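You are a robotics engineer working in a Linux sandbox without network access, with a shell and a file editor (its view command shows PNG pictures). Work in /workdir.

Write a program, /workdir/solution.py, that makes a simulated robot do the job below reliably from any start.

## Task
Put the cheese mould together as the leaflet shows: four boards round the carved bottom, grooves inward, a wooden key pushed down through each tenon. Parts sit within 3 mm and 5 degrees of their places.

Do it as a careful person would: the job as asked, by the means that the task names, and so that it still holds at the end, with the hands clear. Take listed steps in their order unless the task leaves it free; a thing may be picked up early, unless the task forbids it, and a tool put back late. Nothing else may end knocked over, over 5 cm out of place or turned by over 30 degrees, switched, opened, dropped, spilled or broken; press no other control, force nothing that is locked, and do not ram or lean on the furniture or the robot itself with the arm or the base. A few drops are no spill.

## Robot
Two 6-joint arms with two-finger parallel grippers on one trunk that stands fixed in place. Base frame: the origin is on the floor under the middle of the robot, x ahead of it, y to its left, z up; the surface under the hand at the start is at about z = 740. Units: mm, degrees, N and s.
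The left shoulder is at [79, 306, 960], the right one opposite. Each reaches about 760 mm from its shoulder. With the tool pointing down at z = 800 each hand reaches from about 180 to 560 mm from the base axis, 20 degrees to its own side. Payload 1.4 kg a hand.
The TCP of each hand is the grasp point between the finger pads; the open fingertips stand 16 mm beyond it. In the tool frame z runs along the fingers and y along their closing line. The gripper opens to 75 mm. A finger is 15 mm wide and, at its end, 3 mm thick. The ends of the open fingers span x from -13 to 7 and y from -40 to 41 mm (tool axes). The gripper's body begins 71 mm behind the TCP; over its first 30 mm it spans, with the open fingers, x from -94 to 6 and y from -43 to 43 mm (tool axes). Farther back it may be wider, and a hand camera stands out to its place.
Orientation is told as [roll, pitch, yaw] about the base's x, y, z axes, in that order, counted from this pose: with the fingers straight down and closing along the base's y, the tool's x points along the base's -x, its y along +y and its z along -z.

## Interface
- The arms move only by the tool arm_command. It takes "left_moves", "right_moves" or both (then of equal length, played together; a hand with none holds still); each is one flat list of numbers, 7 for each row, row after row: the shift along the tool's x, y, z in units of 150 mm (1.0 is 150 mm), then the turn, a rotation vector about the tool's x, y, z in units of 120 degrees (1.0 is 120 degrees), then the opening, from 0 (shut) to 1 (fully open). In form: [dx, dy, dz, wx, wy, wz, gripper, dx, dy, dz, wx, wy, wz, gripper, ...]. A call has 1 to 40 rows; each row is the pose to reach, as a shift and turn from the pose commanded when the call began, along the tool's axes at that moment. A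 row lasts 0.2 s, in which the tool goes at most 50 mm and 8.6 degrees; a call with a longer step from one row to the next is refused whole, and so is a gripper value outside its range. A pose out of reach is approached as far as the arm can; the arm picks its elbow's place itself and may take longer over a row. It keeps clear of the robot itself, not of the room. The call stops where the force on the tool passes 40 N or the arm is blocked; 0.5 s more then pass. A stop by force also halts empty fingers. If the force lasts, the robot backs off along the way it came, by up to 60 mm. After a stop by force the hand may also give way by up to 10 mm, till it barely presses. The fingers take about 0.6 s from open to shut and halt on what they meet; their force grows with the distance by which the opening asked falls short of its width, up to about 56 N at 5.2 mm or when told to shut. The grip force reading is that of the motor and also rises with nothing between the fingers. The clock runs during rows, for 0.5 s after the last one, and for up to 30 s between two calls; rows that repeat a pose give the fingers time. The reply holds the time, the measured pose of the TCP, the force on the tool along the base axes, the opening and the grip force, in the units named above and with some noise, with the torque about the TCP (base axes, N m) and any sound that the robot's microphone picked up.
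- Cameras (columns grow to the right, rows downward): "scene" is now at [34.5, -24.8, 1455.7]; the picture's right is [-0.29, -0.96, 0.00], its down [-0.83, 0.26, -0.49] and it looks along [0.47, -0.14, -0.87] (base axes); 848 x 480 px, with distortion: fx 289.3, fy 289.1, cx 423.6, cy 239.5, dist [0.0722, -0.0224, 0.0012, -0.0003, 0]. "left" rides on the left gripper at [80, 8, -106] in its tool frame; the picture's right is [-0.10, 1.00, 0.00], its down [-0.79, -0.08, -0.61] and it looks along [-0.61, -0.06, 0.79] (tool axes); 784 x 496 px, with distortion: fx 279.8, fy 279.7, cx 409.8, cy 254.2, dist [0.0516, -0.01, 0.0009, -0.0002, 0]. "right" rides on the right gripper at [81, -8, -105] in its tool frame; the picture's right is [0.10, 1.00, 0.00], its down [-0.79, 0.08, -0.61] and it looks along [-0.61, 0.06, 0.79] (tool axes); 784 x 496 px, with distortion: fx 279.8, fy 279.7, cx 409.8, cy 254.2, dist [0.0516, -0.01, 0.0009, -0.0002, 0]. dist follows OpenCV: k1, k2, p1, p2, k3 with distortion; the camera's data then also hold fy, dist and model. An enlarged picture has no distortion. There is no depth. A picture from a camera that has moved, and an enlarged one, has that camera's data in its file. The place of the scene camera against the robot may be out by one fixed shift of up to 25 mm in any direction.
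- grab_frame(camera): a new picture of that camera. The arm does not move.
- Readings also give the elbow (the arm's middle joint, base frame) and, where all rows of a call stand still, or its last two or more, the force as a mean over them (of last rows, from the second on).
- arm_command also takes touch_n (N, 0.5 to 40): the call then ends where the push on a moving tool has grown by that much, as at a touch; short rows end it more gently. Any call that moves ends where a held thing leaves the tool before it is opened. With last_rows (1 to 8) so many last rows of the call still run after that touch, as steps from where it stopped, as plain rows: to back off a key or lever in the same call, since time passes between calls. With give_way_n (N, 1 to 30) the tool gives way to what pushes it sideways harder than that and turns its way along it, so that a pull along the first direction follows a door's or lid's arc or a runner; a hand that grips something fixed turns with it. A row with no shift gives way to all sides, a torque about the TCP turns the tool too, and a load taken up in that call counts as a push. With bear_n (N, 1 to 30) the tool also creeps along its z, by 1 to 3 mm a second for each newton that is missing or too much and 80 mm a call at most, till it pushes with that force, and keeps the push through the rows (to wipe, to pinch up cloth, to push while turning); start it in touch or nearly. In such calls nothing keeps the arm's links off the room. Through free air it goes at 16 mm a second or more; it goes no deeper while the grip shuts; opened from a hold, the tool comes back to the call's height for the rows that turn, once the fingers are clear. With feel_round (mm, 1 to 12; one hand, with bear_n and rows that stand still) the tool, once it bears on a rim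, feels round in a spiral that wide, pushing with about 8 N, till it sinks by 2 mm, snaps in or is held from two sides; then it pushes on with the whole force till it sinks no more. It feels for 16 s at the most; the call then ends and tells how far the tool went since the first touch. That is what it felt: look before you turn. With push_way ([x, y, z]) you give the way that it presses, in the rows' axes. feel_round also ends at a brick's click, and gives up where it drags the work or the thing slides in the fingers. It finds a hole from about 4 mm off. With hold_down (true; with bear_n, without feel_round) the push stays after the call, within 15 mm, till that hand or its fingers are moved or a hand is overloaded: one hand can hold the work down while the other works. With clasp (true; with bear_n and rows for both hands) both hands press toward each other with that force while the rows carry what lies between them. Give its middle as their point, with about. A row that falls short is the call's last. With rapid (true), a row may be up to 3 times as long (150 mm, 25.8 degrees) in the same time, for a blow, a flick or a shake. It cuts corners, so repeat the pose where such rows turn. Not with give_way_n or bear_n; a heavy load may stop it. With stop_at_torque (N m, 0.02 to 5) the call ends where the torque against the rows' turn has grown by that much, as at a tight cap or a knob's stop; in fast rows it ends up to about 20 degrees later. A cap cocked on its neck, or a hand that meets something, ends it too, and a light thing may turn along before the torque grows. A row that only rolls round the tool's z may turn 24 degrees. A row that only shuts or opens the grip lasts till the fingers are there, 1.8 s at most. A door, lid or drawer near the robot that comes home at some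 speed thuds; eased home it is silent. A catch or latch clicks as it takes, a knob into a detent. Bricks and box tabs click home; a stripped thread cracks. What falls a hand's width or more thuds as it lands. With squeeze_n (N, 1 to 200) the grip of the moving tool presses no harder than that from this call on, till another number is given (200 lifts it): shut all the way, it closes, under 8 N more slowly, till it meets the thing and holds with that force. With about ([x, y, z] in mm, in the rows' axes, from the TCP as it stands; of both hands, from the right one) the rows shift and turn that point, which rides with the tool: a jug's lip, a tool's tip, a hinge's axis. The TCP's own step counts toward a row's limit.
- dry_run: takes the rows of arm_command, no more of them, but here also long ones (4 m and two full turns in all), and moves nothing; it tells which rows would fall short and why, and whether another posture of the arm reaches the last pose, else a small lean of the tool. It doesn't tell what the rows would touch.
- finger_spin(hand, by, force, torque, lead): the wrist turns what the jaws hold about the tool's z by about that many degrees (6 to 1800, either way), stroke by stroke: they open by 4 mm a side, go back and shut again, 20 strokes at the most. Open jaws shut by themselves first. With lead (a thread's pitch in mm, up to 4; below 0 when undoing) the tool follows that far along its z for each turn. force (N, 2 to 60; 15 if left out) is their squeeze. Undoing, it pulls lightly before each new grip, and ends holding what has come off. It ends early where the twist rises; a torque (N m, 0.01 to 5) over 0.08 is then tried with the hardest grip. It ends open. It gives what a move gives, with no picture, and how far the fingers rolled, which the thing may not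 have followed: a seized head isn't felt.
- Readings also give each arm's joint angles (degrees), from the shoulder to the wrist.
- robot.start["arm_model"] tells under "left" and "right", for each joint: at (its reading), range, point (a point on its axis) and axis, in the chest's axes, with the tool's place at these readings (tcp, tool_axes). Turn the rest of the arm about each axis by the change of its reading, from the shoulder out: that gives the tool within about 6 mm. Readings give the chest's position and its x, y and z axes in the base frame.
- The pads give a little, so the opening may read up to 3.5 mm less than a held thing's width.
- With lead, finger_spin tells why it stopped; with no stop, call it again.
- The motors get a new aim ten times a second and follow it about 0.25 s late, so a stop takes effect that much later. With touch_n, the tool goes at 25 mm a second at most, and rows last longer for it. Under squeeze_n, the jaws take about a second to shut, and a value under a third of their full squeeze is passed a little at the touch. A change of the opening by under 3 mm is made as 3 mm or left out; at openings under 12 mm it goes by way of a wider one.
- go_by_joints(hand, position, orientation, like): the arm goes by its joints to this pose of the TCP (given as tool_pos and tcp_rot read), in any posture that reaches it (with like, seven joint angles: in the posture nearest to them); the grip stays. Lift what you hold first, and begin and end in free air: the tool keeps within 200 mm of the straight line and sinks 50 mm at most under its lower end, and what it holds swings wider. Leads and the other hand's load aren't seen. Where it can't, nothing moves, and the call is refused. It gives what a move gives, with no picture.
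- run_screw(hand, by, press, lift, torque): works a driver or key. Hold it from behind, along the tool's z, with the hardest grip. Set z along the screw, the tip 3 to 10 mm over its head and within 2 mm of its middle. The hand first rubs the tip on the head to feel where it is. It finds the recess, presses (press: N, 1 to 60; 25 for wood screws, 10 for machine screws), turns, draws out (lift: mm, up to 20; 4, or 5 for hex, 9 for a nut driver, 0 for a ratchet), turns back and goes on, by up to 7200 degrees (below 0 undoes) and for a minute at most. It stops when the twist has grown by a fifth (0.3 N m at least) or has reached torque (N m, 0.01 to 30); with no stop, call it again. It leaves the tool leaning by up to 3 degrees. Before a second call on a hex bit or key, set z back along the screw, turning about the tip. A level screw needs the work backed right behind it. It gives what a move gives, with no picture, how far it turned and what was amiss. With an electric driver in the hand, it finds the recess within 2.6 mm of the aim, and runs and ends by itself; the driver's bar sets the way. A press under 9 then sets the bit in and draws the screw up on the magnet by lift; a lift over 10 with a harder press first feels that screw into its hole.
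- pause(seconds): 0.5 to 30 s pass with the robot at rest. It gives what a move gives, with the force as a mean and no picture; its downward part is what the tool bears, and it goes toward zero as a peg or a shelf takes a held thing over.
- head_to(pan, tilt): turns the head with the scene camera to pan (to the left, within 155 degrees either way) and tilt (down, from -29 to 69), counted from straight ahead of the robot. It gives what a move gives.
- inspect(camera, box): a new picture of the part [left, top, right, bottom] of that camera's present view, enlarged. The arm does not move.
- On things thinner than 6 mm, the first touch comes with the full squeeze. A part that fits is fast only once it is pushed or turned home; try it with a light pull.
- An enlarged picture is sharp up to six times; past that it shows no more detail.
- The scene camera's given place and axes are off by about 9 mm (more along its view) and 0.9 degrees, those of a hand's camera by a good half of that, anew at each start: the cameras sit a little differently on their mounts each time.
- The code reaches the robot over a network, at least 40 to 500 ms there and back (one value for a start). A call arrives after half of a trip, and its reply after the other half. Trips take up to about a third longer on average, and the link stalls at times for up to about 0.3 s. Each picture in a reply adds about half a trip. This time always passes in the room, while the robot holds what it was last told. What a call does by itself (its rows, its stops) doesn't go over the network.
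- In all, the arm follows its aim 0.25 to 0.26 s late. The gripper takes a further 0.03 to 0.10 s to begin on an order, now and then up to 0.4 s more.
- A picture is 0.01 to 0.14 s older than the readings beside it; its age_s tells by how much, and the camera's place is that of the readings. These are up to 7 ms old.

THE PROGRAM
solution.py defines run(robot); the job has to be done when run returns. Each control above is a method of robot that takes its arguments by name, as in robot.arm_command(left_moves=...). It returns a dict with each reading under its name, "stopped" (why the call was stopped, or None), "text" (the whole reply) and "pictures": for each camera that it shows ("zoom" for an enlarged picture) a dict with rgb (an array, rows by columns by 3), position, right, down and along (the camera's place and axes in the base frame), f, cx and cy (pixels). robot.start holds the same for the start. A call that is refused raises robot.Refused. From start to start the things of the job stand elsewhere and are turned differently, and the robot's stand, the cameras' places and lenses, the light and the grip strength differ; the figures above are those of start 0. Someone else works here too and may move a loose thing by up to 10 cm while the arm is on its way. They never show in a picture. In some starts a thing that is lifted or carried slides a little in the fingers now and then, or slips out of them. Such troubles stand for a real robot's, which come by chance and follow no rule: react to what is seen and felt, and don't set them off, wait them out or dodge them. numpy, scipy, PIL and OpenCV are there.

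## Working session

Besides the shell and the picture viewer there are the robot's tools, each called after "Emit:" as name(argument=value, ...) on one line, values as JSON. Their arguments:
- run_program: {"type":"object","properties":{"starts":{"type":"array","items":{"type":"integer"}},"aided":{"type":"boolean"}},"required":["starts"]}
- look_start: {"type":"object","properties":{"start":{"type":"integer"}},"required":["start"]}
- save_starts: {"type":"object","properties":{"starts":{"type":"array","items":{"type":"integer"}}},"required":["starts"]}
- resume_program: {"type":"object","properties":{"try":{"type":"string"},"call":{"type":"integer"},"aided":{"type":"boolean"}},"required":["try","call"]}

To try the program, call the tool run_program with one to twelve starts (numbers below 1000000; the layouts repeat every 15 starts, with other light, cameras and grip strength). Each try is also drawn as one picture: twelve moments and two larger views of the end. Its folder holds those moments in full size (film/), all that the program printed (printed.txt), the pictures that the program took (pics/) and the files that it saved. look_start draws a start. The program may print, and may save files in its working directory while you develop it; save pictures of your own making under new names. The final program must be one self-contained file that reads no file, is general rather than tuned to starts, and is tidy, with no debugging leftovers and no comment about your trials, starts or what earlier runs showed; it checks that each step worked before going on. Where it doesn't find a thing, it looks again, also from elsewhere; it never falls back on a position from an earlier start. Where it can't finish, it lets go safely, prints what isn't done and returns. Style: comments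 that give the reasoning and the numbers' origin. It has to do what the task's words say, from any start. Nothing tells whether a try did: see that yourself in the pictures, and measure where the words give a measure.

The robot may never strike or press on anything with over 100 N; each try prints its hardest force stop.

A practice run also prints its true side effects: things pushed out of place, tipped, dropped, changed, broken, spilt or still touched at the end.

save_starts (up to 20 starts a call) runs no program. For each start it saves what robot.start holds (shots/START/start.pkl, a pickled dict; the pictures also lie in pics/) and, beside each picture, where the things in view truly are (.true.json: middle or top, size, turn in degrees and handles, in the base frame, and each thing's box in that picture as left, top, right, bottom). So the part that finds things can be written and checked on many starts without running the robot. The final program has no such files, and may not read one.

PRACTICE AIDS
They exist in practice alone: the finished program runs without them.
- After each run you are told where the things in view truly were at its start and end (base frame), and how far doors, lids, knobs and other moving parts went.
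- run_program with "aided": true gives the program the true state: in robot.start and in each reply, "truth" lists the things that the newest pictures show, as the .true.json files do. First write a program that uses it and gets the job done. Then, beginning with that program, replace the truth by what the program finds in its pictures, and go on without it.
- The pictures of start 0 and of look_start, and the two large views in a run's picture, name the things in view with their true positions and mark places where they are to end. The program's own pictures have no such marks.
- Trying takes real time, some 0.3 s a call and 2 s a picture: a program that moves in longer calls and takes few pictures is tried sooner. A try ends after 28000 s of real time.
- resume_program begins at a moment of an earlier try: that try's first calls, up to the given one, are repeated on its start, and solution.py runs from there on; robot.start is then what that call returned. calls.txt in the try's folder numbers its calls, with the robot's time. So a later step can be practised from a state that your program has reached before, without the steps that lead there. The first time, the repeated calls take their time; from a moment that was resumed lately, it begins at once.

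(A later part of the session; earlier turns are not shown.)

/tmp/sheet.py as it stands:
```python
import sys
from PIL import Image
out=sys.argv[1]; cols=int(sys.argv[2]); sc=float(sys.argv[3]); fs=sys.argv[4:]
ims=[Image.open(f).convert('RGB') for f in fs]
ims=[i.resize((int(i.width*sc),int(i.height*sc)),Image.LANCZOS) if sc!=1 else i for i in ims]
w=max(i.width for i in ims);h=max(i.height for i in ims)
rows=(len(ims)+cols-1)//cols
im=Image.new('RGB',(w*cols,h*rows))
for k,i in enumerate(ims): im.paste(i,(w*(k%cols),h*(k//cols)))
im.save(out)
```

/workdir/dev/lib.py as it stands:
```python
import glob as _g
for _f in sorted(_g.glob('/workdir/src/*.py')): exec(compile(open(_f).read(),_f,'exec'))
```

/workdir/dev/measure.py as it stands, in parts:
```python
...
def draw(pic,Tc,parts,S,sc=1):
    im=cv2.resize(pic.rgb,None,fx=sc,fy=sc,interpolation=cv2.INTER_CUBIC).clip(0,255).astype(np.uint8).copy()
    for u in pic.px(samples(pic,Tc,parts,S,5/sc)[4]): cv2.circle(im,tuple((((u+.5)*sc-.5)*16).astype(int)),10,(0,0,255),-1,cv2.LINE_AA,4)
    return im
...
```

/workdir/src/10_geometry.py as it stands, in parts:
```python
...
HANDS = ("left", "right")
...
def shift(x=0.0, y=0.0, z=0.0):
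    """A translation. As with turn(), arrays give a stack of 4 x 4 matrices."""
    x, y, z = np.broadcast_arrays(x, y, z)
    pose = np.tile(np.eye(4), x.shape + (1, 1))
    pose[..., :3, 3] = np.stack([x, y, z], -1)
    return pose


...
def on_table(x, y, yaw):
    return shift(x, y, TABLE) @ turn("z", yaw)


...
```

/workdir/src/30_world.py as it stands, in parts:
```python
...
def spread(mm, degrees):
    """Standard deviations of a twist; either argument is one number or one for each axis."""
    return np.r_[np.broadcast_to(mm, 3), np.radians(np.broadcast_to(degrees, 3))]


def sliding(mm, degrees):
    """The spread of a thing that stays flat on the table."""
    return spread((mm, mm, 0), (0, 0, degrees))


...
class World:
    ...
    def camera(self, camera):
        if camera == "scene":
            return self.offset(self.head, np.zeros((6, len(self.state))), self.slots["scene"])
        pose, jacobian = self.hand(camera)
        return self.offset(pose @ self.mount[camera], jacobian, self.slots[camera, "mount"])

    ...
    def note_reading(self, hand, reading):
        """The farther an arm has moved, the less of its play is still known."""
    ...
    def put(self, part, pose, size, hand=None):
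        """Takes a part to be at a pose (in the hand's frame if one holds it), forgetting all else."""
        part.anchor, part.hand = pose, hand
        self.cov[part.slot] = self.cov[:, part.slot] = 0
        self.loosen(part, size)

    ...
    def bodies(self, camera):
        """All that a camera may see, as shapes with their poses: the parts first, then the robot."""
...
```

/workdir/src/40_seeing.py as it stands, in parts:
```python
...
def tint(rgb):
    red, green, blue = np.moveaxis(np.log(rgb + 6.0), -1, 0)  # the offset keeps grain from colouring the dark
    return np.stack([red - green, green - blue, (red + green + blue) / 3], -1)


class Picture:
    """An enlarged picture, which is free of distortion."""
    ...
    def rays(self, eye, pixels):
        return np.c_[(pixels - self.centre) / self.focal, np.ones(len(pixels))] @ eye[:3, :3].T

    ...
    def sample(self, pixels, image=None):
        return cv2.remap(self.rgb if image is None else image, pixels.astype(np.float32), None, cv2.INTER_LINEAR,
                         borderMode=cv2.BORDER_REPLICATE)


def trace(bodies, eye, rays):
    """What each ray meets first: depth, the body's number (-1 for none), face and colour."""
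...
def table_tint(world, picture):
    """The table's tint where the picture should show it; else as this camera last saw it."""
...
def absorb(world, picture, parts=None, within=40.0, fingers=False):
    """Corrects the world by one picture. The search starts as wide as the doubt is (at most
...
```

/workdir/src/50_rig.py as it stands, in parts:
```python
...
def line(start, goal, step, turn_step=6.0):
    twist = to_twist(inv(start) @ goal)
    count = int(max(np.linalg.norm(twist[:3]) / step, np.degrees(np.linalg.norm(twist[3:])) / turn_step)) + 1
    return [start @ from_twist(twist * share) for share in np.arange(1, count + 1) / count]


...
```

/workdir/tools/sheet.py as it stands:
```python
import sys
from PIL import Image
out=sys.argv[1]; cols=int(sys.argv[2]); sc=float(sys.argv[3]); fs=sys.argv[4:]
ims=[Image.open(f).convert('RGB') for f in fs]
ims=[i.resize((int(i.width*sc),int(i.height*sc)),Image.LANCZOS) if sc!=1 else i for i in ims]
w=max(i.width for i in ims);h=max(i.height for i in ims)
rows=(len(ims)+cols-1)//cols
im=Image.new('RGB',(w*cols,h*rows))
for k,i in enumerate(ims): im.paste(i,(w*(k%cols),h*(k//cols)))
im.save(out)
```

Emit:
run_program(starts=[15,18,19,20,21,22,23,24,25,26,27,28], aided=true)

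```text
start 15: the program ran to its end; ended at 47 s after 29 calls; force stops 0; side effects: none; picture: runs/009_start15/film.png
truly, at the start (base frame, mm): carved mould bottom middle [509.0, -181.0, 751.0], turned -113.0 degrees; tenon board middle [634.0, 181.0, 772.0], turned -130.0 degrees; mortise board middle [302.0, 206.0, 772.0], turned 133.0 degrees; tenon board middle [319.0, -359.0, 772.0], turned 143.0 degrees; mortise board middle [615.0, -516.0, 772.0], turned -99.0 degrees; wooden key middle [452.0, 145.0, 773.0], turned -90.0 degrees; wooden key middle [512.0, 145.0, 773.0], turned -90.0 degrees; wooden key middle [452.0, -445.0, 773.0], turned -90.0 degrees; wooden key middle [512.0, -445.0, 773.0], turned -90.0 degrees
truly, at the end (base frame, mm): carved mould bottom middle [509.0, -181.0, 751.0], turned -113.0 degrees; tenon board middle [634.0, 181.0, 772.0], turned -130.0 degrees; mortise board middle [302.0, 206.0, 772.0], turned 133.0 degrees; tenon board middle [319.0, -359.0, 772.0], turned 143.0 degrees; mortise board middle [615.0, -516.0, 772.0], turned -99.0 degrees; wooden key middle [452.0, 145.0, 773.0], turned -90.0 degrees; wooden key middle [512.0, 145.0, 773.0], turned -90.0 degrees; wooden key middle [452.0, -445.0, 773.0], turned -90.0 degrees; wooden key middle [512.0, -445.0, 773.0], turned -90.0 degrees
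47.0 []

start 18: the program ran to its end; ended at 30 s after 28 calls; force stops 0; side effects: none; picture: runs/009_start18/film.png
truly, at the start (base frame, mm): carved mould bottom middle [478.0, -124.0, 751.0], turned 144.0 degrees; tenon board middle [607.0, -182.0, 772.0], turned -100.0 degrees; mortise board middle [520.0, 27.0, 772.0], turned 179.0 degrees; tenon board middle [406.0, -319.0, 772.0], turned -155.0 degrees; mortise board middle [535.0, -441.0, 772.0], turned -171.0 degrees; wooden key middle [502.0, 95.0, 773.0], turned -90.0 degrees; wooden key middle [562.0, 95.0, 773.0], turned -90.0 degrees; wooden key middle [502.0, -495.0, 773.0], turned -90.0 degrees; wooden key middle [562.0, -495.0, 773.0], turned -90.0 degrees
truly, at the end (base frame, mm): carved mould bottom middle [478.0, -124.0, 751.0], turned 144.0 degrees; tenon board middle [607.0, -182.0, 772.0], turned -100.0 degrees; mortise board middle [520.0, 27.0, 772.0], turned 179.0 degrees; tenon board middle [406.0, -319.0, 772.0], turned -155.0 degrees; mortise board middle [535.0, -441.0, 772.0], turned -171.0 degrees; wooden key middle [502.0, 95.0, 773.0], turned -90.0 degrees; wooden key middle [562.0, 95.0, 773.0], turned -90.0 degrees; wooden key middle [502.0, -495.0, 773.0], turned -90.0 degrees; wooden key middle [562.0, -495.0, 773.0], turned -90.0 degrees
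29.9 []

start 19: the program ran to its end; ended at 36 s after 28 calls; force stops 0; side effects: none; picture: runs/009_start19/film.png
truly, at the start (base frame, mm): carved mould bottom middle [479.0, -79.0, 751.0], turned -67.0 degrees; tenon board middle [518.0, 94.0, 772.0], turned 28.0 degrees; mortise board middle [581.0, 298.0, 772.0], turned 143.0 degrees; tenon board middle [560.0, -222.0, 772.0], turned -163.0 degrees; mortise board middle [464.0, -342.0, 772.0], turned -4.0 degrees; wooden key middle [502.0, 195.0, 773.0], turned -90.0 degrees; wooden key middle [562.0, 195.0, 773.0], turned -90.0 degrees; wooden key middle [502.0, -395.0, 773.0], turned -90.0 degrees; wooden key middle [562.0, -395.0, 773.0], turned -90.0 degrees
truly, at the end (base frame, mm): carved mould bottom middle [479.0, -79.0, 751.0], turned -67.0 degrees; tenon board middle [518.0, 94.0, 772.0], turned 28.0 degrees; mortise board middle [581.0, 298.0, 772.0], turned 143.0 degrees; tenon board middle [560.0, -222.0, 772.0], turned -163.0 degrees; mortise board middle [464.0, -342.0, 772.0], turned -4.0 degrees; wooden key middle [502.0, 195.0, 773.0], turned -90.0 degrees; wooden key middle [562.0, 195.0, 773.0], turned -90.0 degrees; wooden key middle [502.0, -395.0, 773.0], turned -90.0 degrees; wooden key middle [562.0, -395.0, 773.0], turned -90.0 degrees
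36.0 []

start 20: the program ran to its end; ended at 31 s after 28 calls; force stops 0; side effects: none; picture: runs/009_start20/film.png
truly, at the start (base frame, mm): carved mould bottom middle [468.0, -47.0, 751.0], turned 16.0 degrees; tenon board middle [594.0, 119.0, 772.0], turned -19.0 degrees; mortise board middle [374.0, 128.0, 772.0], turned -175.0 degrees; tenon board middle [335.0, 64.0, 772.0], turned -175.0 degrees; mortise board middle [668.0, -200.0, 772.0], turned 94.0 degrees; wooden key middle [452.0, 245.0, 773.0], turned -90.0 degrees; wooden key middle [512.0, 245.0, 773.0], turned -90.0 degrees; wooden key middle [452.0, -345.0, 773.0], turned -90.0 degrees; wooden key middle [512.0, -345.0, 773.0], turned -90.0 degrees
truly, at the end (base frame, mm): carved mould bottom middle [468.0, -47.0, 751.0], turned 16.0 degrees; tenon board middle [594.0, 119.0, 772.0], turned -19.0 degrees; mortise board middle [374.0, 128.0, 772.0], turned -175.0 degrees; tenon board middle [335.0, 64.0, 772.0], turned -175.0 degrees; mortise board middle [668.0, -200.0, 772.0], turned 94.0 degrees; wooden key middle [452.0, 245.0, 773.0], turned -90.0 degrees; wooden key middle [512.0, 245.0, 773.0], turned -90.0 degrees; wooden key middle [452.0, -345.0, 773.0], turned -90.0 degrees; wooden key middle [512.0, -345.0, 773.0], turned -90.0 degrees
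30.9 []

start 21: the program ran to its end; ended at 33 s after 28 calls; force stops 0; side effects: none; picture: runs/009_start21/film.png
truly, at the start (base frame, mm): carved mould bottom middle [540.0, -116.0, 751.0], turned -121.0 degrees; tenon board middle [537.0, 327.0, 772.0], turned -26.0 degrees; mortise board middle [534.0, 148.0, 772.0], turned -175.0 degrees; tenon board middle [622.0, -329.0, 772.0], turned -85.0 degrees; mortise board middle [411.0, 68.0, 772.0], turned -9.0 degrees; wooden key middle [452.0, 245.0, 773.0], turned -90.0 degrees; wooden key middle [512.0, 245.0, 773.0], turned -90.0 degrees; wooden key middle [452.0, -345.0, 773.0], turned -90.0 degrees; wooden key middle [512.0, -345.0, 773.0], turned -90.0 degrees
truly, at the end (base frame, mm): carved mould bottom middle [540.0, -116.0, 751.0], turned -121.0 degrees; tenon board middle [537.0, 327.0, 772.0], turned -26.0 degrees; mortise board middle [534.0, 148.0, 772.0], turned -175.0 degrees; tenon board middle [622.0, -329.0, 772.0], turned -85.0 degrees; mortise board middle [411.0, 68.0, 772.0], turned -9.0 degrees; wooden key middle [452.0, 245.0, 773.0], turned -90.0 degrees; wooden key middle [512.0, 245.0, 773.0], turned -90.0 degrees; wooden key middle [452.0, -345.0, 773.0], turned -90.0 degrees; wooden key middle [512.0, -345.0, 773.0], turned -90.0 degrees
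33.4 []

start 22: the program ran to its end; ended at 33 s after 28 calls; force stops 0; side effects: none; picture: runs/009_start22/film.png
truly, at the start (base frame, mm): carved mould bottom middle [355.0, -2.0, 751.0], turned -45.0 degrees; tenon board middle [565.0, 137.0, 772.0], turned 110.0 degrees; mortise board middle [323.0, 199.0, 772.0], turned 49.0 degrees; tenon board middle [519.0, -90.0, 772.0], turned -123.0 degrees; mortise board middle [644.0, -300.0, 772.0], turned -70.0 degrees; wooden key middle [452.0, 295.0, 773.0], turned -90.0 degrees; wooden key middle [512.0, 295.0, 773.0], turned -90.0 degrees; wooden key middle [452.0, -295.0, 773.0], turned -90.0 degrees; wooden key middle [512.0, -295.0, 773.0], turned -90.0 degrees
truly, at the end (base frame, mm): carved mould bottom middle [355.0, -2.0, 751.0], turned -45.0 degrees; tenon board middle [565.0, 137.0, 772.0], turned 110.0 degrees; mortise board middle [323.0, 199.0, 772.0], turned 49.0 degrees; tenon board middle [519.0, -90.0, 772.0], turned -123.0 degrees; mortise board middle [644.0, -300.0, 772.0], turned -70.0 degrees; wooden key middle [452.0, 295.0, 773.0], turned -90.0 degrees; wooden key middle [512.0, 295.0, 773.0], turned -90.0 degrees; wooden key middle [452.0, -295.0, 773.0], turned -90.0 degrees; wooden key middle [512.0, -295.0, 773.0], turned -90.0 degrees
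33.4 []

start 23: the program ran to its end; ended at 32 s after 28 calls; force stops 0; side effects: none; picture: runs/009_start23/film.png
truly, at the start (base frame, mm): carved mould bottom middle [552.0, 62.0, 751.0], turned 173.0 degrees; tenon board middle [630.0, 267.0, 772.0], turned -98.0 degrees; mortise board middle [458.0, 194.0, 772.0], turned -18.0 degrees; tenon board middle [570.0, -79.0, 772.0], turned 14.0 degrees; mortise board middle [467.0, -298.0, 772.0], turned 90.0 degrees; wooden key middle [502.0, 345.0, 773.0], turned -90.0 degrees; wooden key middle [562.0, 345.0, 773.0], turned -90.0 degrees; wooden key middle [502.0, -245.0, 773.0], turned -90.0 degrees; wooden key middle [562.0, -245.0, 773.0], turned -90.0 degrees
truly, at the end (base frame, mm): carved mould bottom middle [552.0, 62.0, 751.0], turned 173.0 degrees; tenon board middle [630.0, 267.0, 772.0], turned -98.0 degrees; mortise board middle [458.0, 194.0, 772.0], turned -18.0 degrees; tenon board middle [570.0, -79.0, 772.0], turned 14.0 degrees; mortise board middle [467.0, -298.0, 772.0], turned 90.0 degrees; wooden key middle [502.0, 345.0, 773.0], turned -90.0 degrees; wooden key middle [562.0, 345.0, 773.0], turned -90.0 degrees; wooden key middle [502.0, -245.0, 773.0], turned -90.0 degrees; wooden key middle [562.0, -245.0, 773.0], turned -90.0 degrees
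32.3 []

start 24: the program ran to its end; ended at 34 s after 28 calls; force stops 0; side effects: none; picture: runs/009_start24/film.png
truly, at the start (base frame, mm): carved mould bottom middle [482.0, -24.0, 751.0], turned -68.0 degrees; tenon board middle [343.0, 264.0, 772.0], turned 73.0 degrees; mortise board middle [507.0, 148.0, 772.0], turned -8.0 degrees; tenon board middle [501.0, -315.0, 772.0], turned 162.0 degrees; mortise board middle [651.0, -72.0, 772.0], turned 90.0 degrees; wooden key middle [502.0, 345.0, 773.0], turned -90.0 degrees; wooden key middle [562.0, 345.0, 773.0], turned -90.0 degrees; wooden key middle [502.0, -245.0, 773.0], turned -90.0 degrees; wooden key middle [562.0, -245.0, 773.0], turned -90.0 degrees
truly, at the end (base frame, mm): carved mould bottom middle [482.0, -24.0, 751.0], turned -68.0 degrees; tenon board middle [343.0, 264.0, 772.0], turned 73.0 degrees; mortise board middle [507.0, 148.0, 772.0], turned -8.0 degrees; tenon board middle [501.0, -315.0, 772.0], turned 162.0 degrees; mortise board middle [651.0, -72.0, 772.0], turned 90.0 degrees; wooden key middle [502.0, 345.0, 773.0], turned -90.0 degrees; wooden key middle [562.0, 345.0, 773.0], turned -90.0 degrees; wooden key middle [502.0, -245.0, 773.0], turned -90.0 degrees; wooden key middle [562.0, -245.0, 773.0], turned -90.0 degrees
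33.5 []

start 25: the program ran to its end; ended at 33 s after 28 calls; force stops 0; side effects: none; picture: runs/009_start25/film.png
truly, at the start (base frame, mm): carved mould bottom middle [396.0, 53.0, 751.0], turned 32.0 degrees; tenon board middle [596.0, 188.0, 772.0], turned -170.0 degrees; mortise board middle [353.0, 318.0, 772.0], turned 76.0 degrees; tenon board middle [607.0, 47.0, 772.0], turned -5.0 degrees; mortise board middle [488.0, -211.0, 772.0], turned -165.0 degrees; wooden key middle [502.0, 295.0, 773.0], turned -90.0 degrees; wooden key middle [562.0, 295.0, 773.0], turned -90.0 degrees; wooden key middle [502.0, -295.0, 773.0], turned -90.0 degrees; wooden key middle [562.0, -295.0, 773.0], turned -90.0 degrees
truly, at the end (base frame, mm): carved mould bottom middle [396.0, 53.0, 751.0], turned 32.0 degrees; tenon board middle [596.0, 188.0, 772.0], turned -170.0 degrees; mortise board middle [353.0, 318.0, 772.0], turned 76.0 degrees; tenon board middle [607.0, 47.0, 772.0], turned -5.0 degrees; mortise board middle [488.0, -211.0, 772.0], turned -165.0 degrees; wooden key middle [502.0, 295.0, 773.0], turned -90.0 degrees; wooden key middle [562.0, 295.0, 773.0], turned -90.0 degrees; wooden key middle [502.0, -295.0, 773.0], turned -90.0 degrees; wooden key middle [562.0, -295.0, 773.0], turned -90.0 degrees
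32.7 []

start 26: the program ran to its end; ended at 34 s after 28 calls; force stops 0; side effects: none; picture: runs/009_start26/film.png
truly, at the start (base frame, mm): carved mould bottom middle [362.0, 152.0, 751.0], turned -48.0 degrees; tenon board middle [574.0, 236.0, 772.0], turned 127.0 degrees; mortise board middle [540.0, 512.0, 772.0], turned -3.0 degrees; tenon board middle [405.0, 7.0, 772.0], turned 160.0 degrees; mortise board middle [585.0, -122.0, 772.0], turned 70.0 degrees; wooden key middle [452.0, 445.0, 773.0], turned -90.0 degrees; wooden key middle [512.0, 445.0, 773.0], turned -90.0 degrees; wooden key middle [452.0, -145.0, 773.0], turned -90.0 degrees; wooden key middle [512.0, -145.0, 773.0], turned -90.0 degrees
truly, at the end (base frame, mm): carved mould bottom middle [362.0, 152.0, 751.0], turned -48.0 degrees; tenon board middle [574.0, 236.0, 772.0], turned 127.0 degrees; mortise board middle [540.0, 512.0, 772.0], turned -3.0 degrees; tenon board middle [405.0, 7.0, 772.0], turned 160.0 degrees; mortise board middle [585.0, -122.0, 772.0], turned 70.0 degrees; wooden key middle [452.0, 445.0, 773.0], turned -90.0 degrees; wooden key middle [512.0, 445.0, 773.0], turned -90.0 degrees; wooden key middle [452.0, -145.0, 773.0], turned -90.0 degrees; wooden key middle [512.0, -145.0, 773.0], turned -90.0 degrees
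33.6 []

start 27: the program ran to its end; ended at 40 s after 28 calls; force stops 0; side effects: none; picture: runs/009_start27/film.png
truly, at the start (base frame, mm): carved mould bottom middle [645.0, -39.0, 751.0], turned 97.0 degrees; tenon board middle [515.0, 264.0, 772.0], turned 6.0 degrees; mortise board middle [320.0, 291.0, 772.0], turned 76.0 degrees; tenon board middle [558.0, -314.0, 772.0], turned -11.0 degrees; mortise board middle [323.0, 59.0, 772.0], turned -166.0 degrees; wooden key middle [502.0, 395.0, 773.0], turned -90.0 degrees; wooden key middle [562.0, 395.0, 773.0], turned -90.0 degrees; wooden key middle [502.0, -195.0, 773.0], turned -90.0 degrees; wooden key middle [562.0, -195.0, 773.0], turned -90.0 degrees
truly, at the end (base frame, mm): carved mould bottom middle [645.0, -39.0, 751.0], turned 97.0 degrees; tenon board middle [515.0, 264.0, 772.0], turned 6.0 degrees; mortise board middle [320.0, 291.0, 772.0], turned 76.0 degrees; tenon board middle [558.0, -314.0, 772.0], turned -11.0 degrees; mortise board middle [323.0, 59.0, 772.0], turned -166.0 degrees; wooden key middle [502.0, 395.0, 773.0], turned -90.0 degrees; wooden key middle [562.0, 395.0, 773.0], turned -90.0 degrees; wooden key middle [502.0, -195.0, 773.0], turned -90.0 degrees; wooden key middle [562.0, -195.0, 773.0], turned -90.0 degrees
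40.3 []

start 28: the program ran to its end; ended at 44 s after 28 calls; force stops 0; side effects: none; picture: runs/009_start28/film.png
truly, at the start (base frame, mm): carved mould bottom middle [521.0, 104.0, 751.0], turned -52.0 degrees; tenon board middle [496.0, 368.0, 772.0], turned 7.0 degrees; mortise board middle [380.0, 566.0, 772.0], turned -144.0 degrees; tenon board middle [305.0, 56.0, 772.0], turned 177.0 degrees; mortise board middle [595.0, -102.0, 772.0], turned 117.0 degrees; wooden key middle [452.0, 445.0, 773.0], turned -90.0 degrees; wooden key middle [512.0, 445.0, 773.0], turned -90.0 degrees; wooden key middle [452.0, -145.0, 773.0], turned -90.0 degrees; wooden key middle [512.0, -145.0, 773.0], turned -90.0 degrees
truly, at the end (base frame, mm): carved mould bottom middle [521.0, 104.0, 751.0], turned -52.0 degrees; tenon board middle [496.0, 368.0, 772.0], turned 7.0 degrees; mortise board middle [380.0, 566.0, 772.0], turned -144.0 degrees; tenon board middle [305.0, 56.0, 772.0], turned 177.0 degrees; mortise board middle [595.0, -102.0, 772.0], turned 117.0 degrees; wooden key middle [452.0, 445.0, 773.0], turned -90.0 degrees; wooden key middle [512.0, 445.0, 773.0], turned -90.0 degrees; wooden key middle [452.0, -145.0, 773.0], turned -90.0 degrees; wooden key middle [512.0, -145.0, 773.0], turned -90.0 degrees
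43.6 []
```

```bash
cd /workdir; python3 tools/sheet.py /tmp/s.png 3 0.7 $(ls runs/008_start17/pics/*zoom.png | head -12)
```

```text
(no output)
```

View /tmp/s.png

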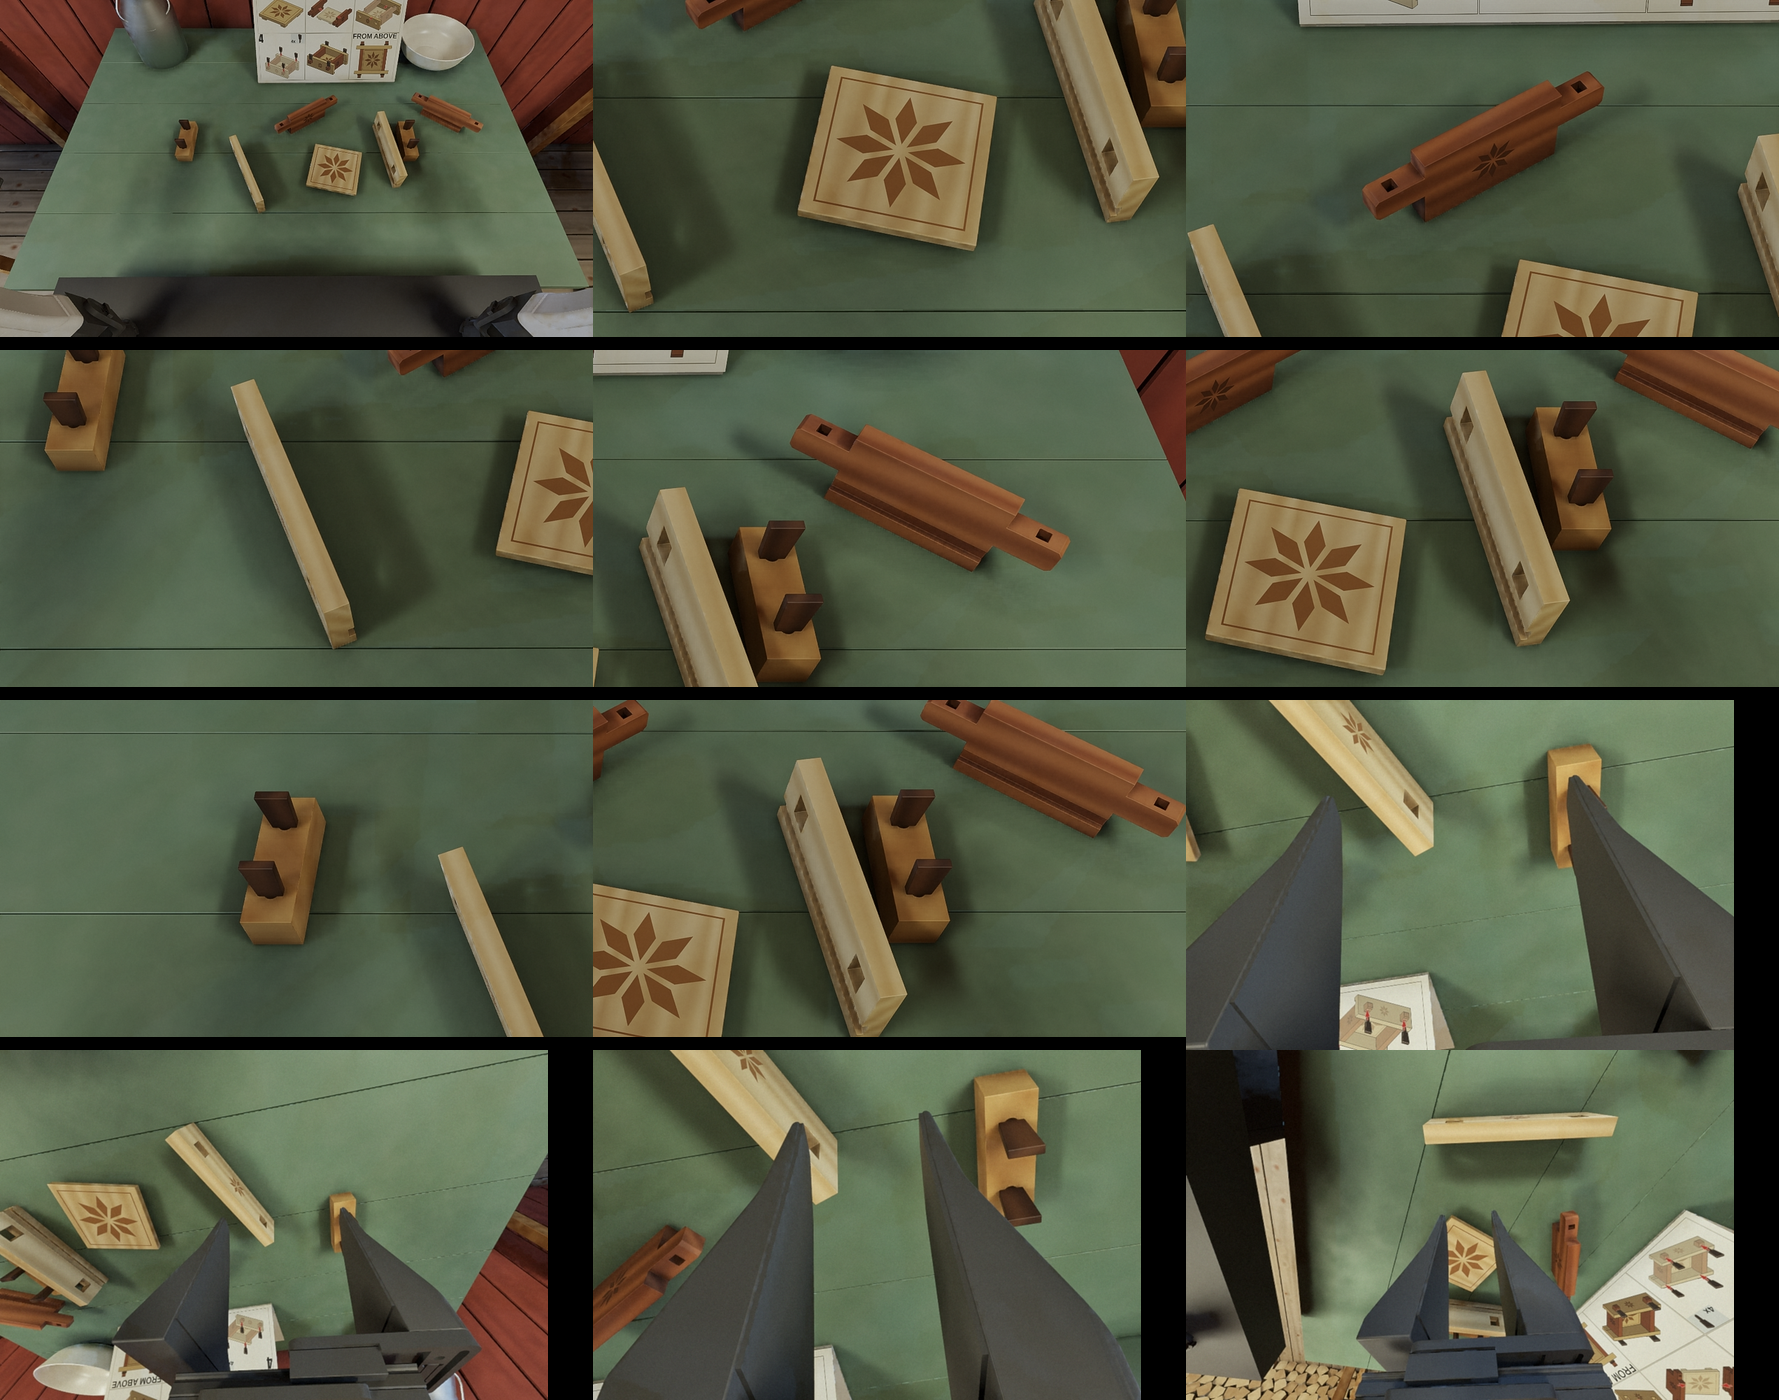

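```bash
cd /workdir; cat > dev/draw.py <<'E'
def overlay(world,picture,outline,name=None):
    """found points green, missed red; redrawn at the present estimate"""
    im=np.ascontiguousarray(picture.rgb.astype(np.uint8)[...,::-1]).copy()
    if len(outline.rows):
        found=getattr(outline,'found',np.ones(len(outline.rows),bool))
        for p,t,f,m in zip(outline.pixels,outline.tangent,found,outline.is_mark):
            a,b=[tuple(int(v) for v in np.round((p+s*2.5*t)*16)) for s in(-1,1)]
            cv2.line(im,a,b,(255,255,0) if f else (255,0,255),1,cv2.LINE_AA,4)
    if name: cv2.imwrite(name,im)
    return im
E
cat > dev/t_fit.py <<'E'
exec(open('/workdir/dev/lib.py').read()); exec(open('/workdir/dev/draw.py').read())
import pickle,glob,sys,time
KIND={'carved mould bottom':'bottom','tenon board':'tenon','mortise board':'mortise','wooden key':'key'}
def true_parts(truth):
    out=[];keys=[]
    for e in truth:
        k=KIND.get(e['name'])
        if k=='key': keys.append(e['centre'])
        elif k: out.append((k,on_table(*e['centre'][:2],e['yaw'])))
    for y in sorted({k[1] for k in keys}):
        x=min(k[0] for k in keys)+30; out.append(('holder',on_table(x,y,0)))
        for d in(-30,30): out.append(('key',on_table(x+d,y,90)@shift(z=2)))
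    return out
def logs(): return [f for f in sorted(glob.glob('/workdir/runs/00[89]_start*/log.pkl'),key=lambda f:int(f.split('start')[1][:2]))]
def feed(w,entry):
    tag,cam,data,read,width=entry
    for h in HANDS: w.note_reading(h,read[h])
    w.width=dict(width); p=Picture(cam,data)
    if cam=='scene': w.head=p.given
    return p
if __name__=='__main__':
  stats={c:[] for c in range(6)}
  for f in logs()[:int(sys.argv[1])]:
    st,truth,log=pickle.load(open(f,'rb')); w=World(st); T=true_parts(truth); s=f.split('start')[1][:2]
    for k,pose in T:
        part=next(p for p in w.parts if p.kind==k and p.anchor is None); part.true=pose
        w.put(part,pose,sliding(0.5,0.5) if k!='key' else spread(.7,2))
    line_=[]
    for n,e in enumerate(log):
        p=feed(w,e); t=time.time()
        o=absorb(w,p,parts=[] if e[0]=='fingers' else None,fingers=e[0]=='fingers')
        line_.append('%s%.0f'%(e[0][0],100*o.found.mean()))
        overlay(w,p,o,f'/tmp/o_{s}_{n:02d}.png')
        eye=w.camera(p.camera)[0]; g=np.stack(np.meshgrid(np.arange(5,p.size[0],9),np.arange(5,p.size[1],9)),-1).reshape(-1,2).astype(float)
        B=w.bodies(p.camera); c=[trace(B,eye,p.rays(eye,g+d))[3] for d in((0,0),(3,3),(-3,3),(3,-3),(-3,-3))]; ok=np.all(np.array(c)==c[0],0)
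        ti=tint(p.sample(g[None])[0])-w.table_tint[p.camera]
        for k in range(6): stats[k].append(ti[ok&(c[0]==k)])
    print(s,' '.join(line_),'t %.2f'%(time.time()-t),'scene',(w.state[w.slots['scene']]*[1,1,1,57,57,57]).round(1),'mount',w.state[w.slots['left','mount']][:3].round(1),w.state[w.slots['right','mount']][:3].round(1))
  for k in range(6):
    a=np.vstack(stats[k]); print(k,len(a),*[np.percentile(a[:,i],[2,16,50,84,98]).round(2) for i in range(3)])
E
time python3 dev/t_fit.py 14
```

```text
15 o92 c100 t97 m100 t93 m99 w100 w98 f100 w93 f100 w91 f100 w94 f100 w100 t 0.08 scene [-17.4  17.1   6.2   0.3   1.   -0.6] mount [ 4.2 -1.8  5.7] [-2.4 -0.3  1.2]
16 o93 c99 t99 m99 t96 m99 w98 w98 f82 w96 f100 w96 f84 w95 f98 w98 t 0.12 scene [-22.7   6.1   0.5   0.7  -0.5  -0.5] mount [-2.  -8.1  8.5] [ 2.5 -1.6 -7.1]
17 o93 c92 t96 m99 t88 m93 w97 w93 f85 w93 f100 w91 f100 w88 f89 w98 t 0.10 scene [-9.6 -7.4 22.  -1.   0.5  0.2] mount [ 0.5 -4.1  7.6] [ 1.4 -0.2  2.9]
18 o94 c97 t99 m96 t98 m97 w95 w96 f86 w92 f100 w88 f86 w94 f100 w98 t 0.09 scene [18.7  2.4  6.4  0.  -0.4 -0.9] mount [-4.6 -0.4  1.6] [-4.2 -2.9 -9.8]
19 o91 c99 t98 m98 t96 m94 w98 w93 f91 w92 f98 w92 f87 w93 f100 w98 t 0.09 scene [-5.7  8.7 -8.9 -0.6  0.5 -0.7] mount [-1.2  3.7  0.9] [-2.7 -1.6  0.7]
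20 o91 c92 t99 m90 t91 m94 w92 w96 f98 w84 f100 w83 f85 w85 f100 w83 t 0.09 scene [  7.   21.5 -17.7   0.4  -0.6  -0.2] mount [-5.1  3.8 -2.1] [ 1.9  4.4 -1.7]
21 o93 c98 t99 m97 t99 m98 w98 w98 f98 w87 f93 w95 f79 w93 f100 w96 t 0.08 scene [  1.1   8.5 -21.2  -0.5   0.6   0.8] mount [4.8 1.9 4. ] [-4.6  3.6 -0. ]
22 o95 c100 t99 m98 t99 m99 w97 w97 f89 w39 f98 w97 f74 w93 f100 w97 t 0.09 scene [-7.5 -8.1 14.7 -0.1 -0.4  0.1] mount [-0.6  0.3 -3.5] [1.5 2.1 6.9]
23 o93 c97 t97 m97 t96 m98 w98 w98 f100 w93 f98 w95 f90 w90 f95 w97 t 0.08 scene [-7.9 -8.6  5.6 -0.6  0.1  0.5] mount [-2.8 -0.2  6.4] [-3.7  0.4  1.6]
24 o96 c98 t95 m99 t88 m97 w99 w93 f79 w95 f100 w93 f35 w96 f38 w90 t 0.09 scene [ 16.8  12.2 -20.7  -0.3   0.1   0.3] mount [ 3.4 -1.5  3.1] [-1.6  0.2  2.1]
25 o89 c100 t98 m99 t97 m94 w100 w94 f91 w88 f100 w98 f92 w93 f97 w94 t 0.08 scene [18.4 -2.5  7.3  0.1 -0.4  0.2] mount [-0.4 -1.5 -1.5] [-1.   0.2 -2.9]
26 o93 c97 t99 m96 t97 m97 w95 w95 f94 w93 f100 w93 f100 w76 f100 w89 t 0.09 scene [-21.   -3.8  -0.2  -0.3   0.1   0.2] mount [-1.9 -4.5  4.4] [ -3.2   4.2 -14.1]
27 o94 c92 t99 m97 t98 m98 w98 w98 f94 w91 f97 w92 f98 w90 f97 w95 t 0.09 scene [ 4.4 23.6  5.4  0.3  0.2 -0.7] mount [ 3.  -2.1 -0.6] [-1.7  3.6 -3.6]
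28 o94 c97 t93 m92 t98 m97 w92 w95 f98 w88 f100 w93 f100 w95 f100 w96 t 0.09 scene [  3.4  10.1 -13.4   0.    0.5   0.7] mount [ -4.2   0.5 -11.4] [-2.8 -2.5 -2.1]
0 605722 [-0.04 -0.02  0.    0.03  0.25] [-0.08 -0.03  0.    0.04  0.12] [-0.81 -0.25 -0.    0.11  0.22]
1 73059 [0.11 0.25 0.29 0.37 0.58] [-0.04  0.03  0.11  0.24  0.43] [-0.46 -0.08  0.33  0.48  0.58]
2 28433 [0.05 0.57 0.65 0.72 0.79] [-0.02  0.15  0.23  0.31  0.42] [-1.12 -0.6  -0.27 -0.04  0.15]
3 15451 [0.07 0.37 0.44 0.51 0.61] [0.03 0.24 0.31 0.38 0.48] [-1.05 -0.27 -0.01  0.17  0.33]
4 4612 [0.03 0.49 0.55 0.59 0.64] [-0.06  0.04  0.13  0.21  0.32] [-1.28 -1.01 -0.78 -0.5   0.07]
5 62213 [0.08 0.14 0.17 0.21 0.26] [-0.29 -0.21 -0.17 -0.08 -0.01] [-0.91 -0.63 -0.45 -0.32 -0.19]
real	0m19.564s
user	0m38.349s
sys	0m0.287s
```

```bash
cd /workdir; python3 tools/sheet.py /tmp/s.png 2 1 /tmp/o_22_09.png /tmp/o_24_12.png /tmp/o_22_12.png /tmp/o_20_11.png
```

```text
(no output)
```

View /tmp/s.png

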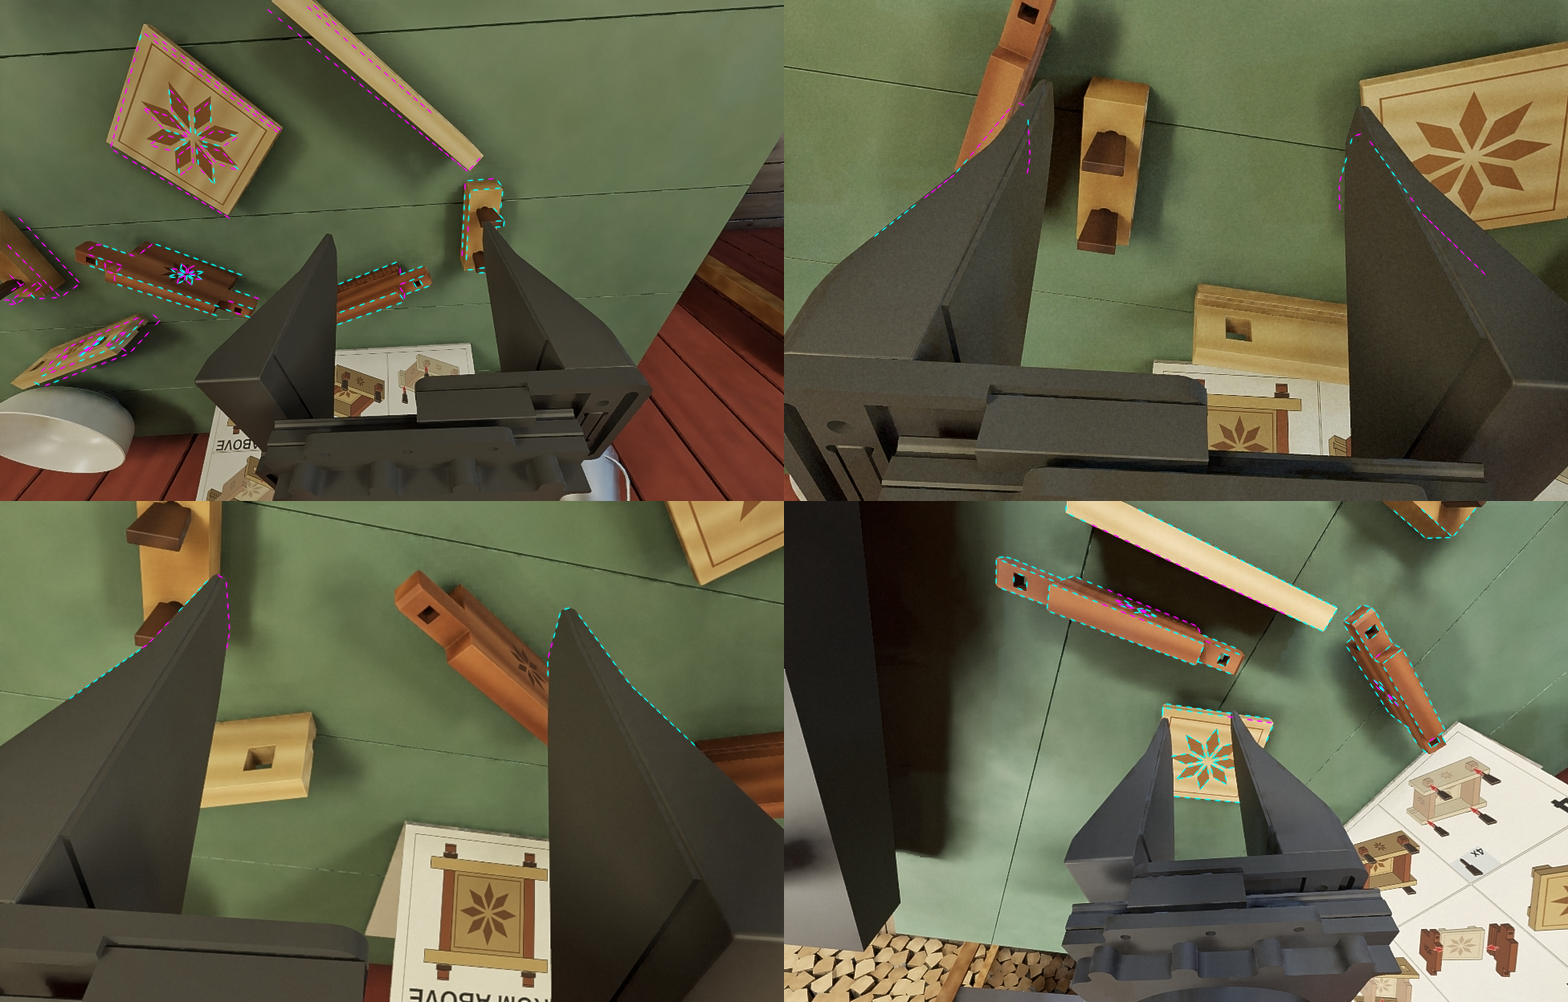

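```bash
cd /workdir; cat >> dev/t_fit.py <<'E'
  if len(sys.argv)>2:
   for k in range(6):
    a=np.vstack(stats[k])
    for lo,hi in((-4,-1.8),(-1.8,-1.3),(-1.3,-.9),(-.9,-.5),(-.5,-.1),(-.1,.3),(.3,1)):
        m=(a[:,2]>lo)&(a[:,2]<=hi)
        if m.sum()>60: print(k,lo,m.sum(),*[np.percentile(a[m,i],[10,50,90]).round(2) for i in range(2)])
E
python3 dev/t_fit.py 14 1 | tail -36
```

```text
5 62213 [0.08 0.14 0.17 0.21 0.26] [-0.29 -0.21 -0.17 -0.08 -0.01] [-0.91 -0.63 -0.45 -0.32 -0.19]
0 -4 788 [-0.38  0.5   1.07] [0.04 0.38 0.99]
0 -1.8 3451 [0.02 0.38 0.87] [0.05 0.28 0.54]
0 -1.3 5749 [-0.02  0.17  0.77] [-0.11  0.08  0.29]
0 -0.9 25044 [-0.01  0.05  0.19] [-0.03  0.06  0.13]
0 -0.5 143949 [-0.02  0.01  0.05] [-0.03  0.02  0.07]
0 -0.1 422069 [-0.02 -0.    0.02] [-0.04 -0.01  0.03]
0 0.3 4672 [0.02 0.15 0.26] [-0.24 -0.15  0.03]
1 -1.3 168 [0.03 0.44 0.63] [0.06 0.28 0.77]
1 -0.9 980 [0.02 0.41 0.55] [0.03 0.25 0.54]
1 -0.5 9510 [0.24 0.5  0.59] [0.09 0.32 0.44]
1 -0.1 22149 [0.25 0.32 0.41] [0.06 0.17 0.29]
1 0.3 40204 [0.23 0.27 0.31] [0.   0.07 0.14]
2 -4 113 [0.66 0.91 1.42] [-0.27  0.25  0.74]
2 -1.8 224 [0.59 0.77 1.02] [0.19 0.41 1.1 ]
2 -1.3 1068 [0.64 0.73 0.82] [0.15 0.31 0.51]
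2 -0.9 5119 [0.61 0.7  0.76] [0.14 0.28 0.37]
2 -0.5 15305 [0.57 0.66 0.72] [0.13 0.24 0.33]
2 -0.1 6540 [0.49 0.58 0.65] [0.07 0.2  0.27]
2 0.3 64 [0.16 0.19 0.48] [-0.2  -0.17  0.11]
3 -1.8 148 [0.56 0.65 0.87] [0.3  0.47 0.65]
3 -1.3 247 [0.53 0.6  0.74] [0.18 0.43 0.58]
3 -0.9 654 [0.1  0.54 0.61] [0.07 0.37 0.47]
3 -0.5 4422 [0.39 0.49 0.54] [0.22 0.36 0.43]
3 -0.1 9466 [0.34 0.42 0.49] [0.22 0.3  0.36]
3 0.3 495 [0.3  0.34 0.39] [0.16 0.23 0.27]
4 -1.8 74 [0.45 0.53 0.63] [0.1  0.21 0.36]
4 -1.3 1331 [0.51 0.56 0.61] [0.06 0.15 0.24]
4 -0.9 2450 [0.5  0.55 0.6 ] [0.02 0.14 0.22]
4 -0.5 558 [0.03 0.5  0.55] [-0.05  0.06  0.15]
4 -0.1 193 [-0.01  0.39  0.47] [-0.05  0.25  0.33]
5 -1.3 1341 [0.13 0.21 0.27] [-0.16 -0.05  0.04]
5 -0.9 21489 [0.13 0.19 0.23] [-0.2  -0.11 -0.04]
5 -0.5 38882 [0.13 0.16 0.2 ] [-0.23 -0.18 -0.13]
5 -0.1 350 [-0.04  0.04  0.23] [-0.22 -0.08  0.01]
5 0.3 97 [0.11 0.15 0.19] [-0.27 -0.21 -0.13]
```

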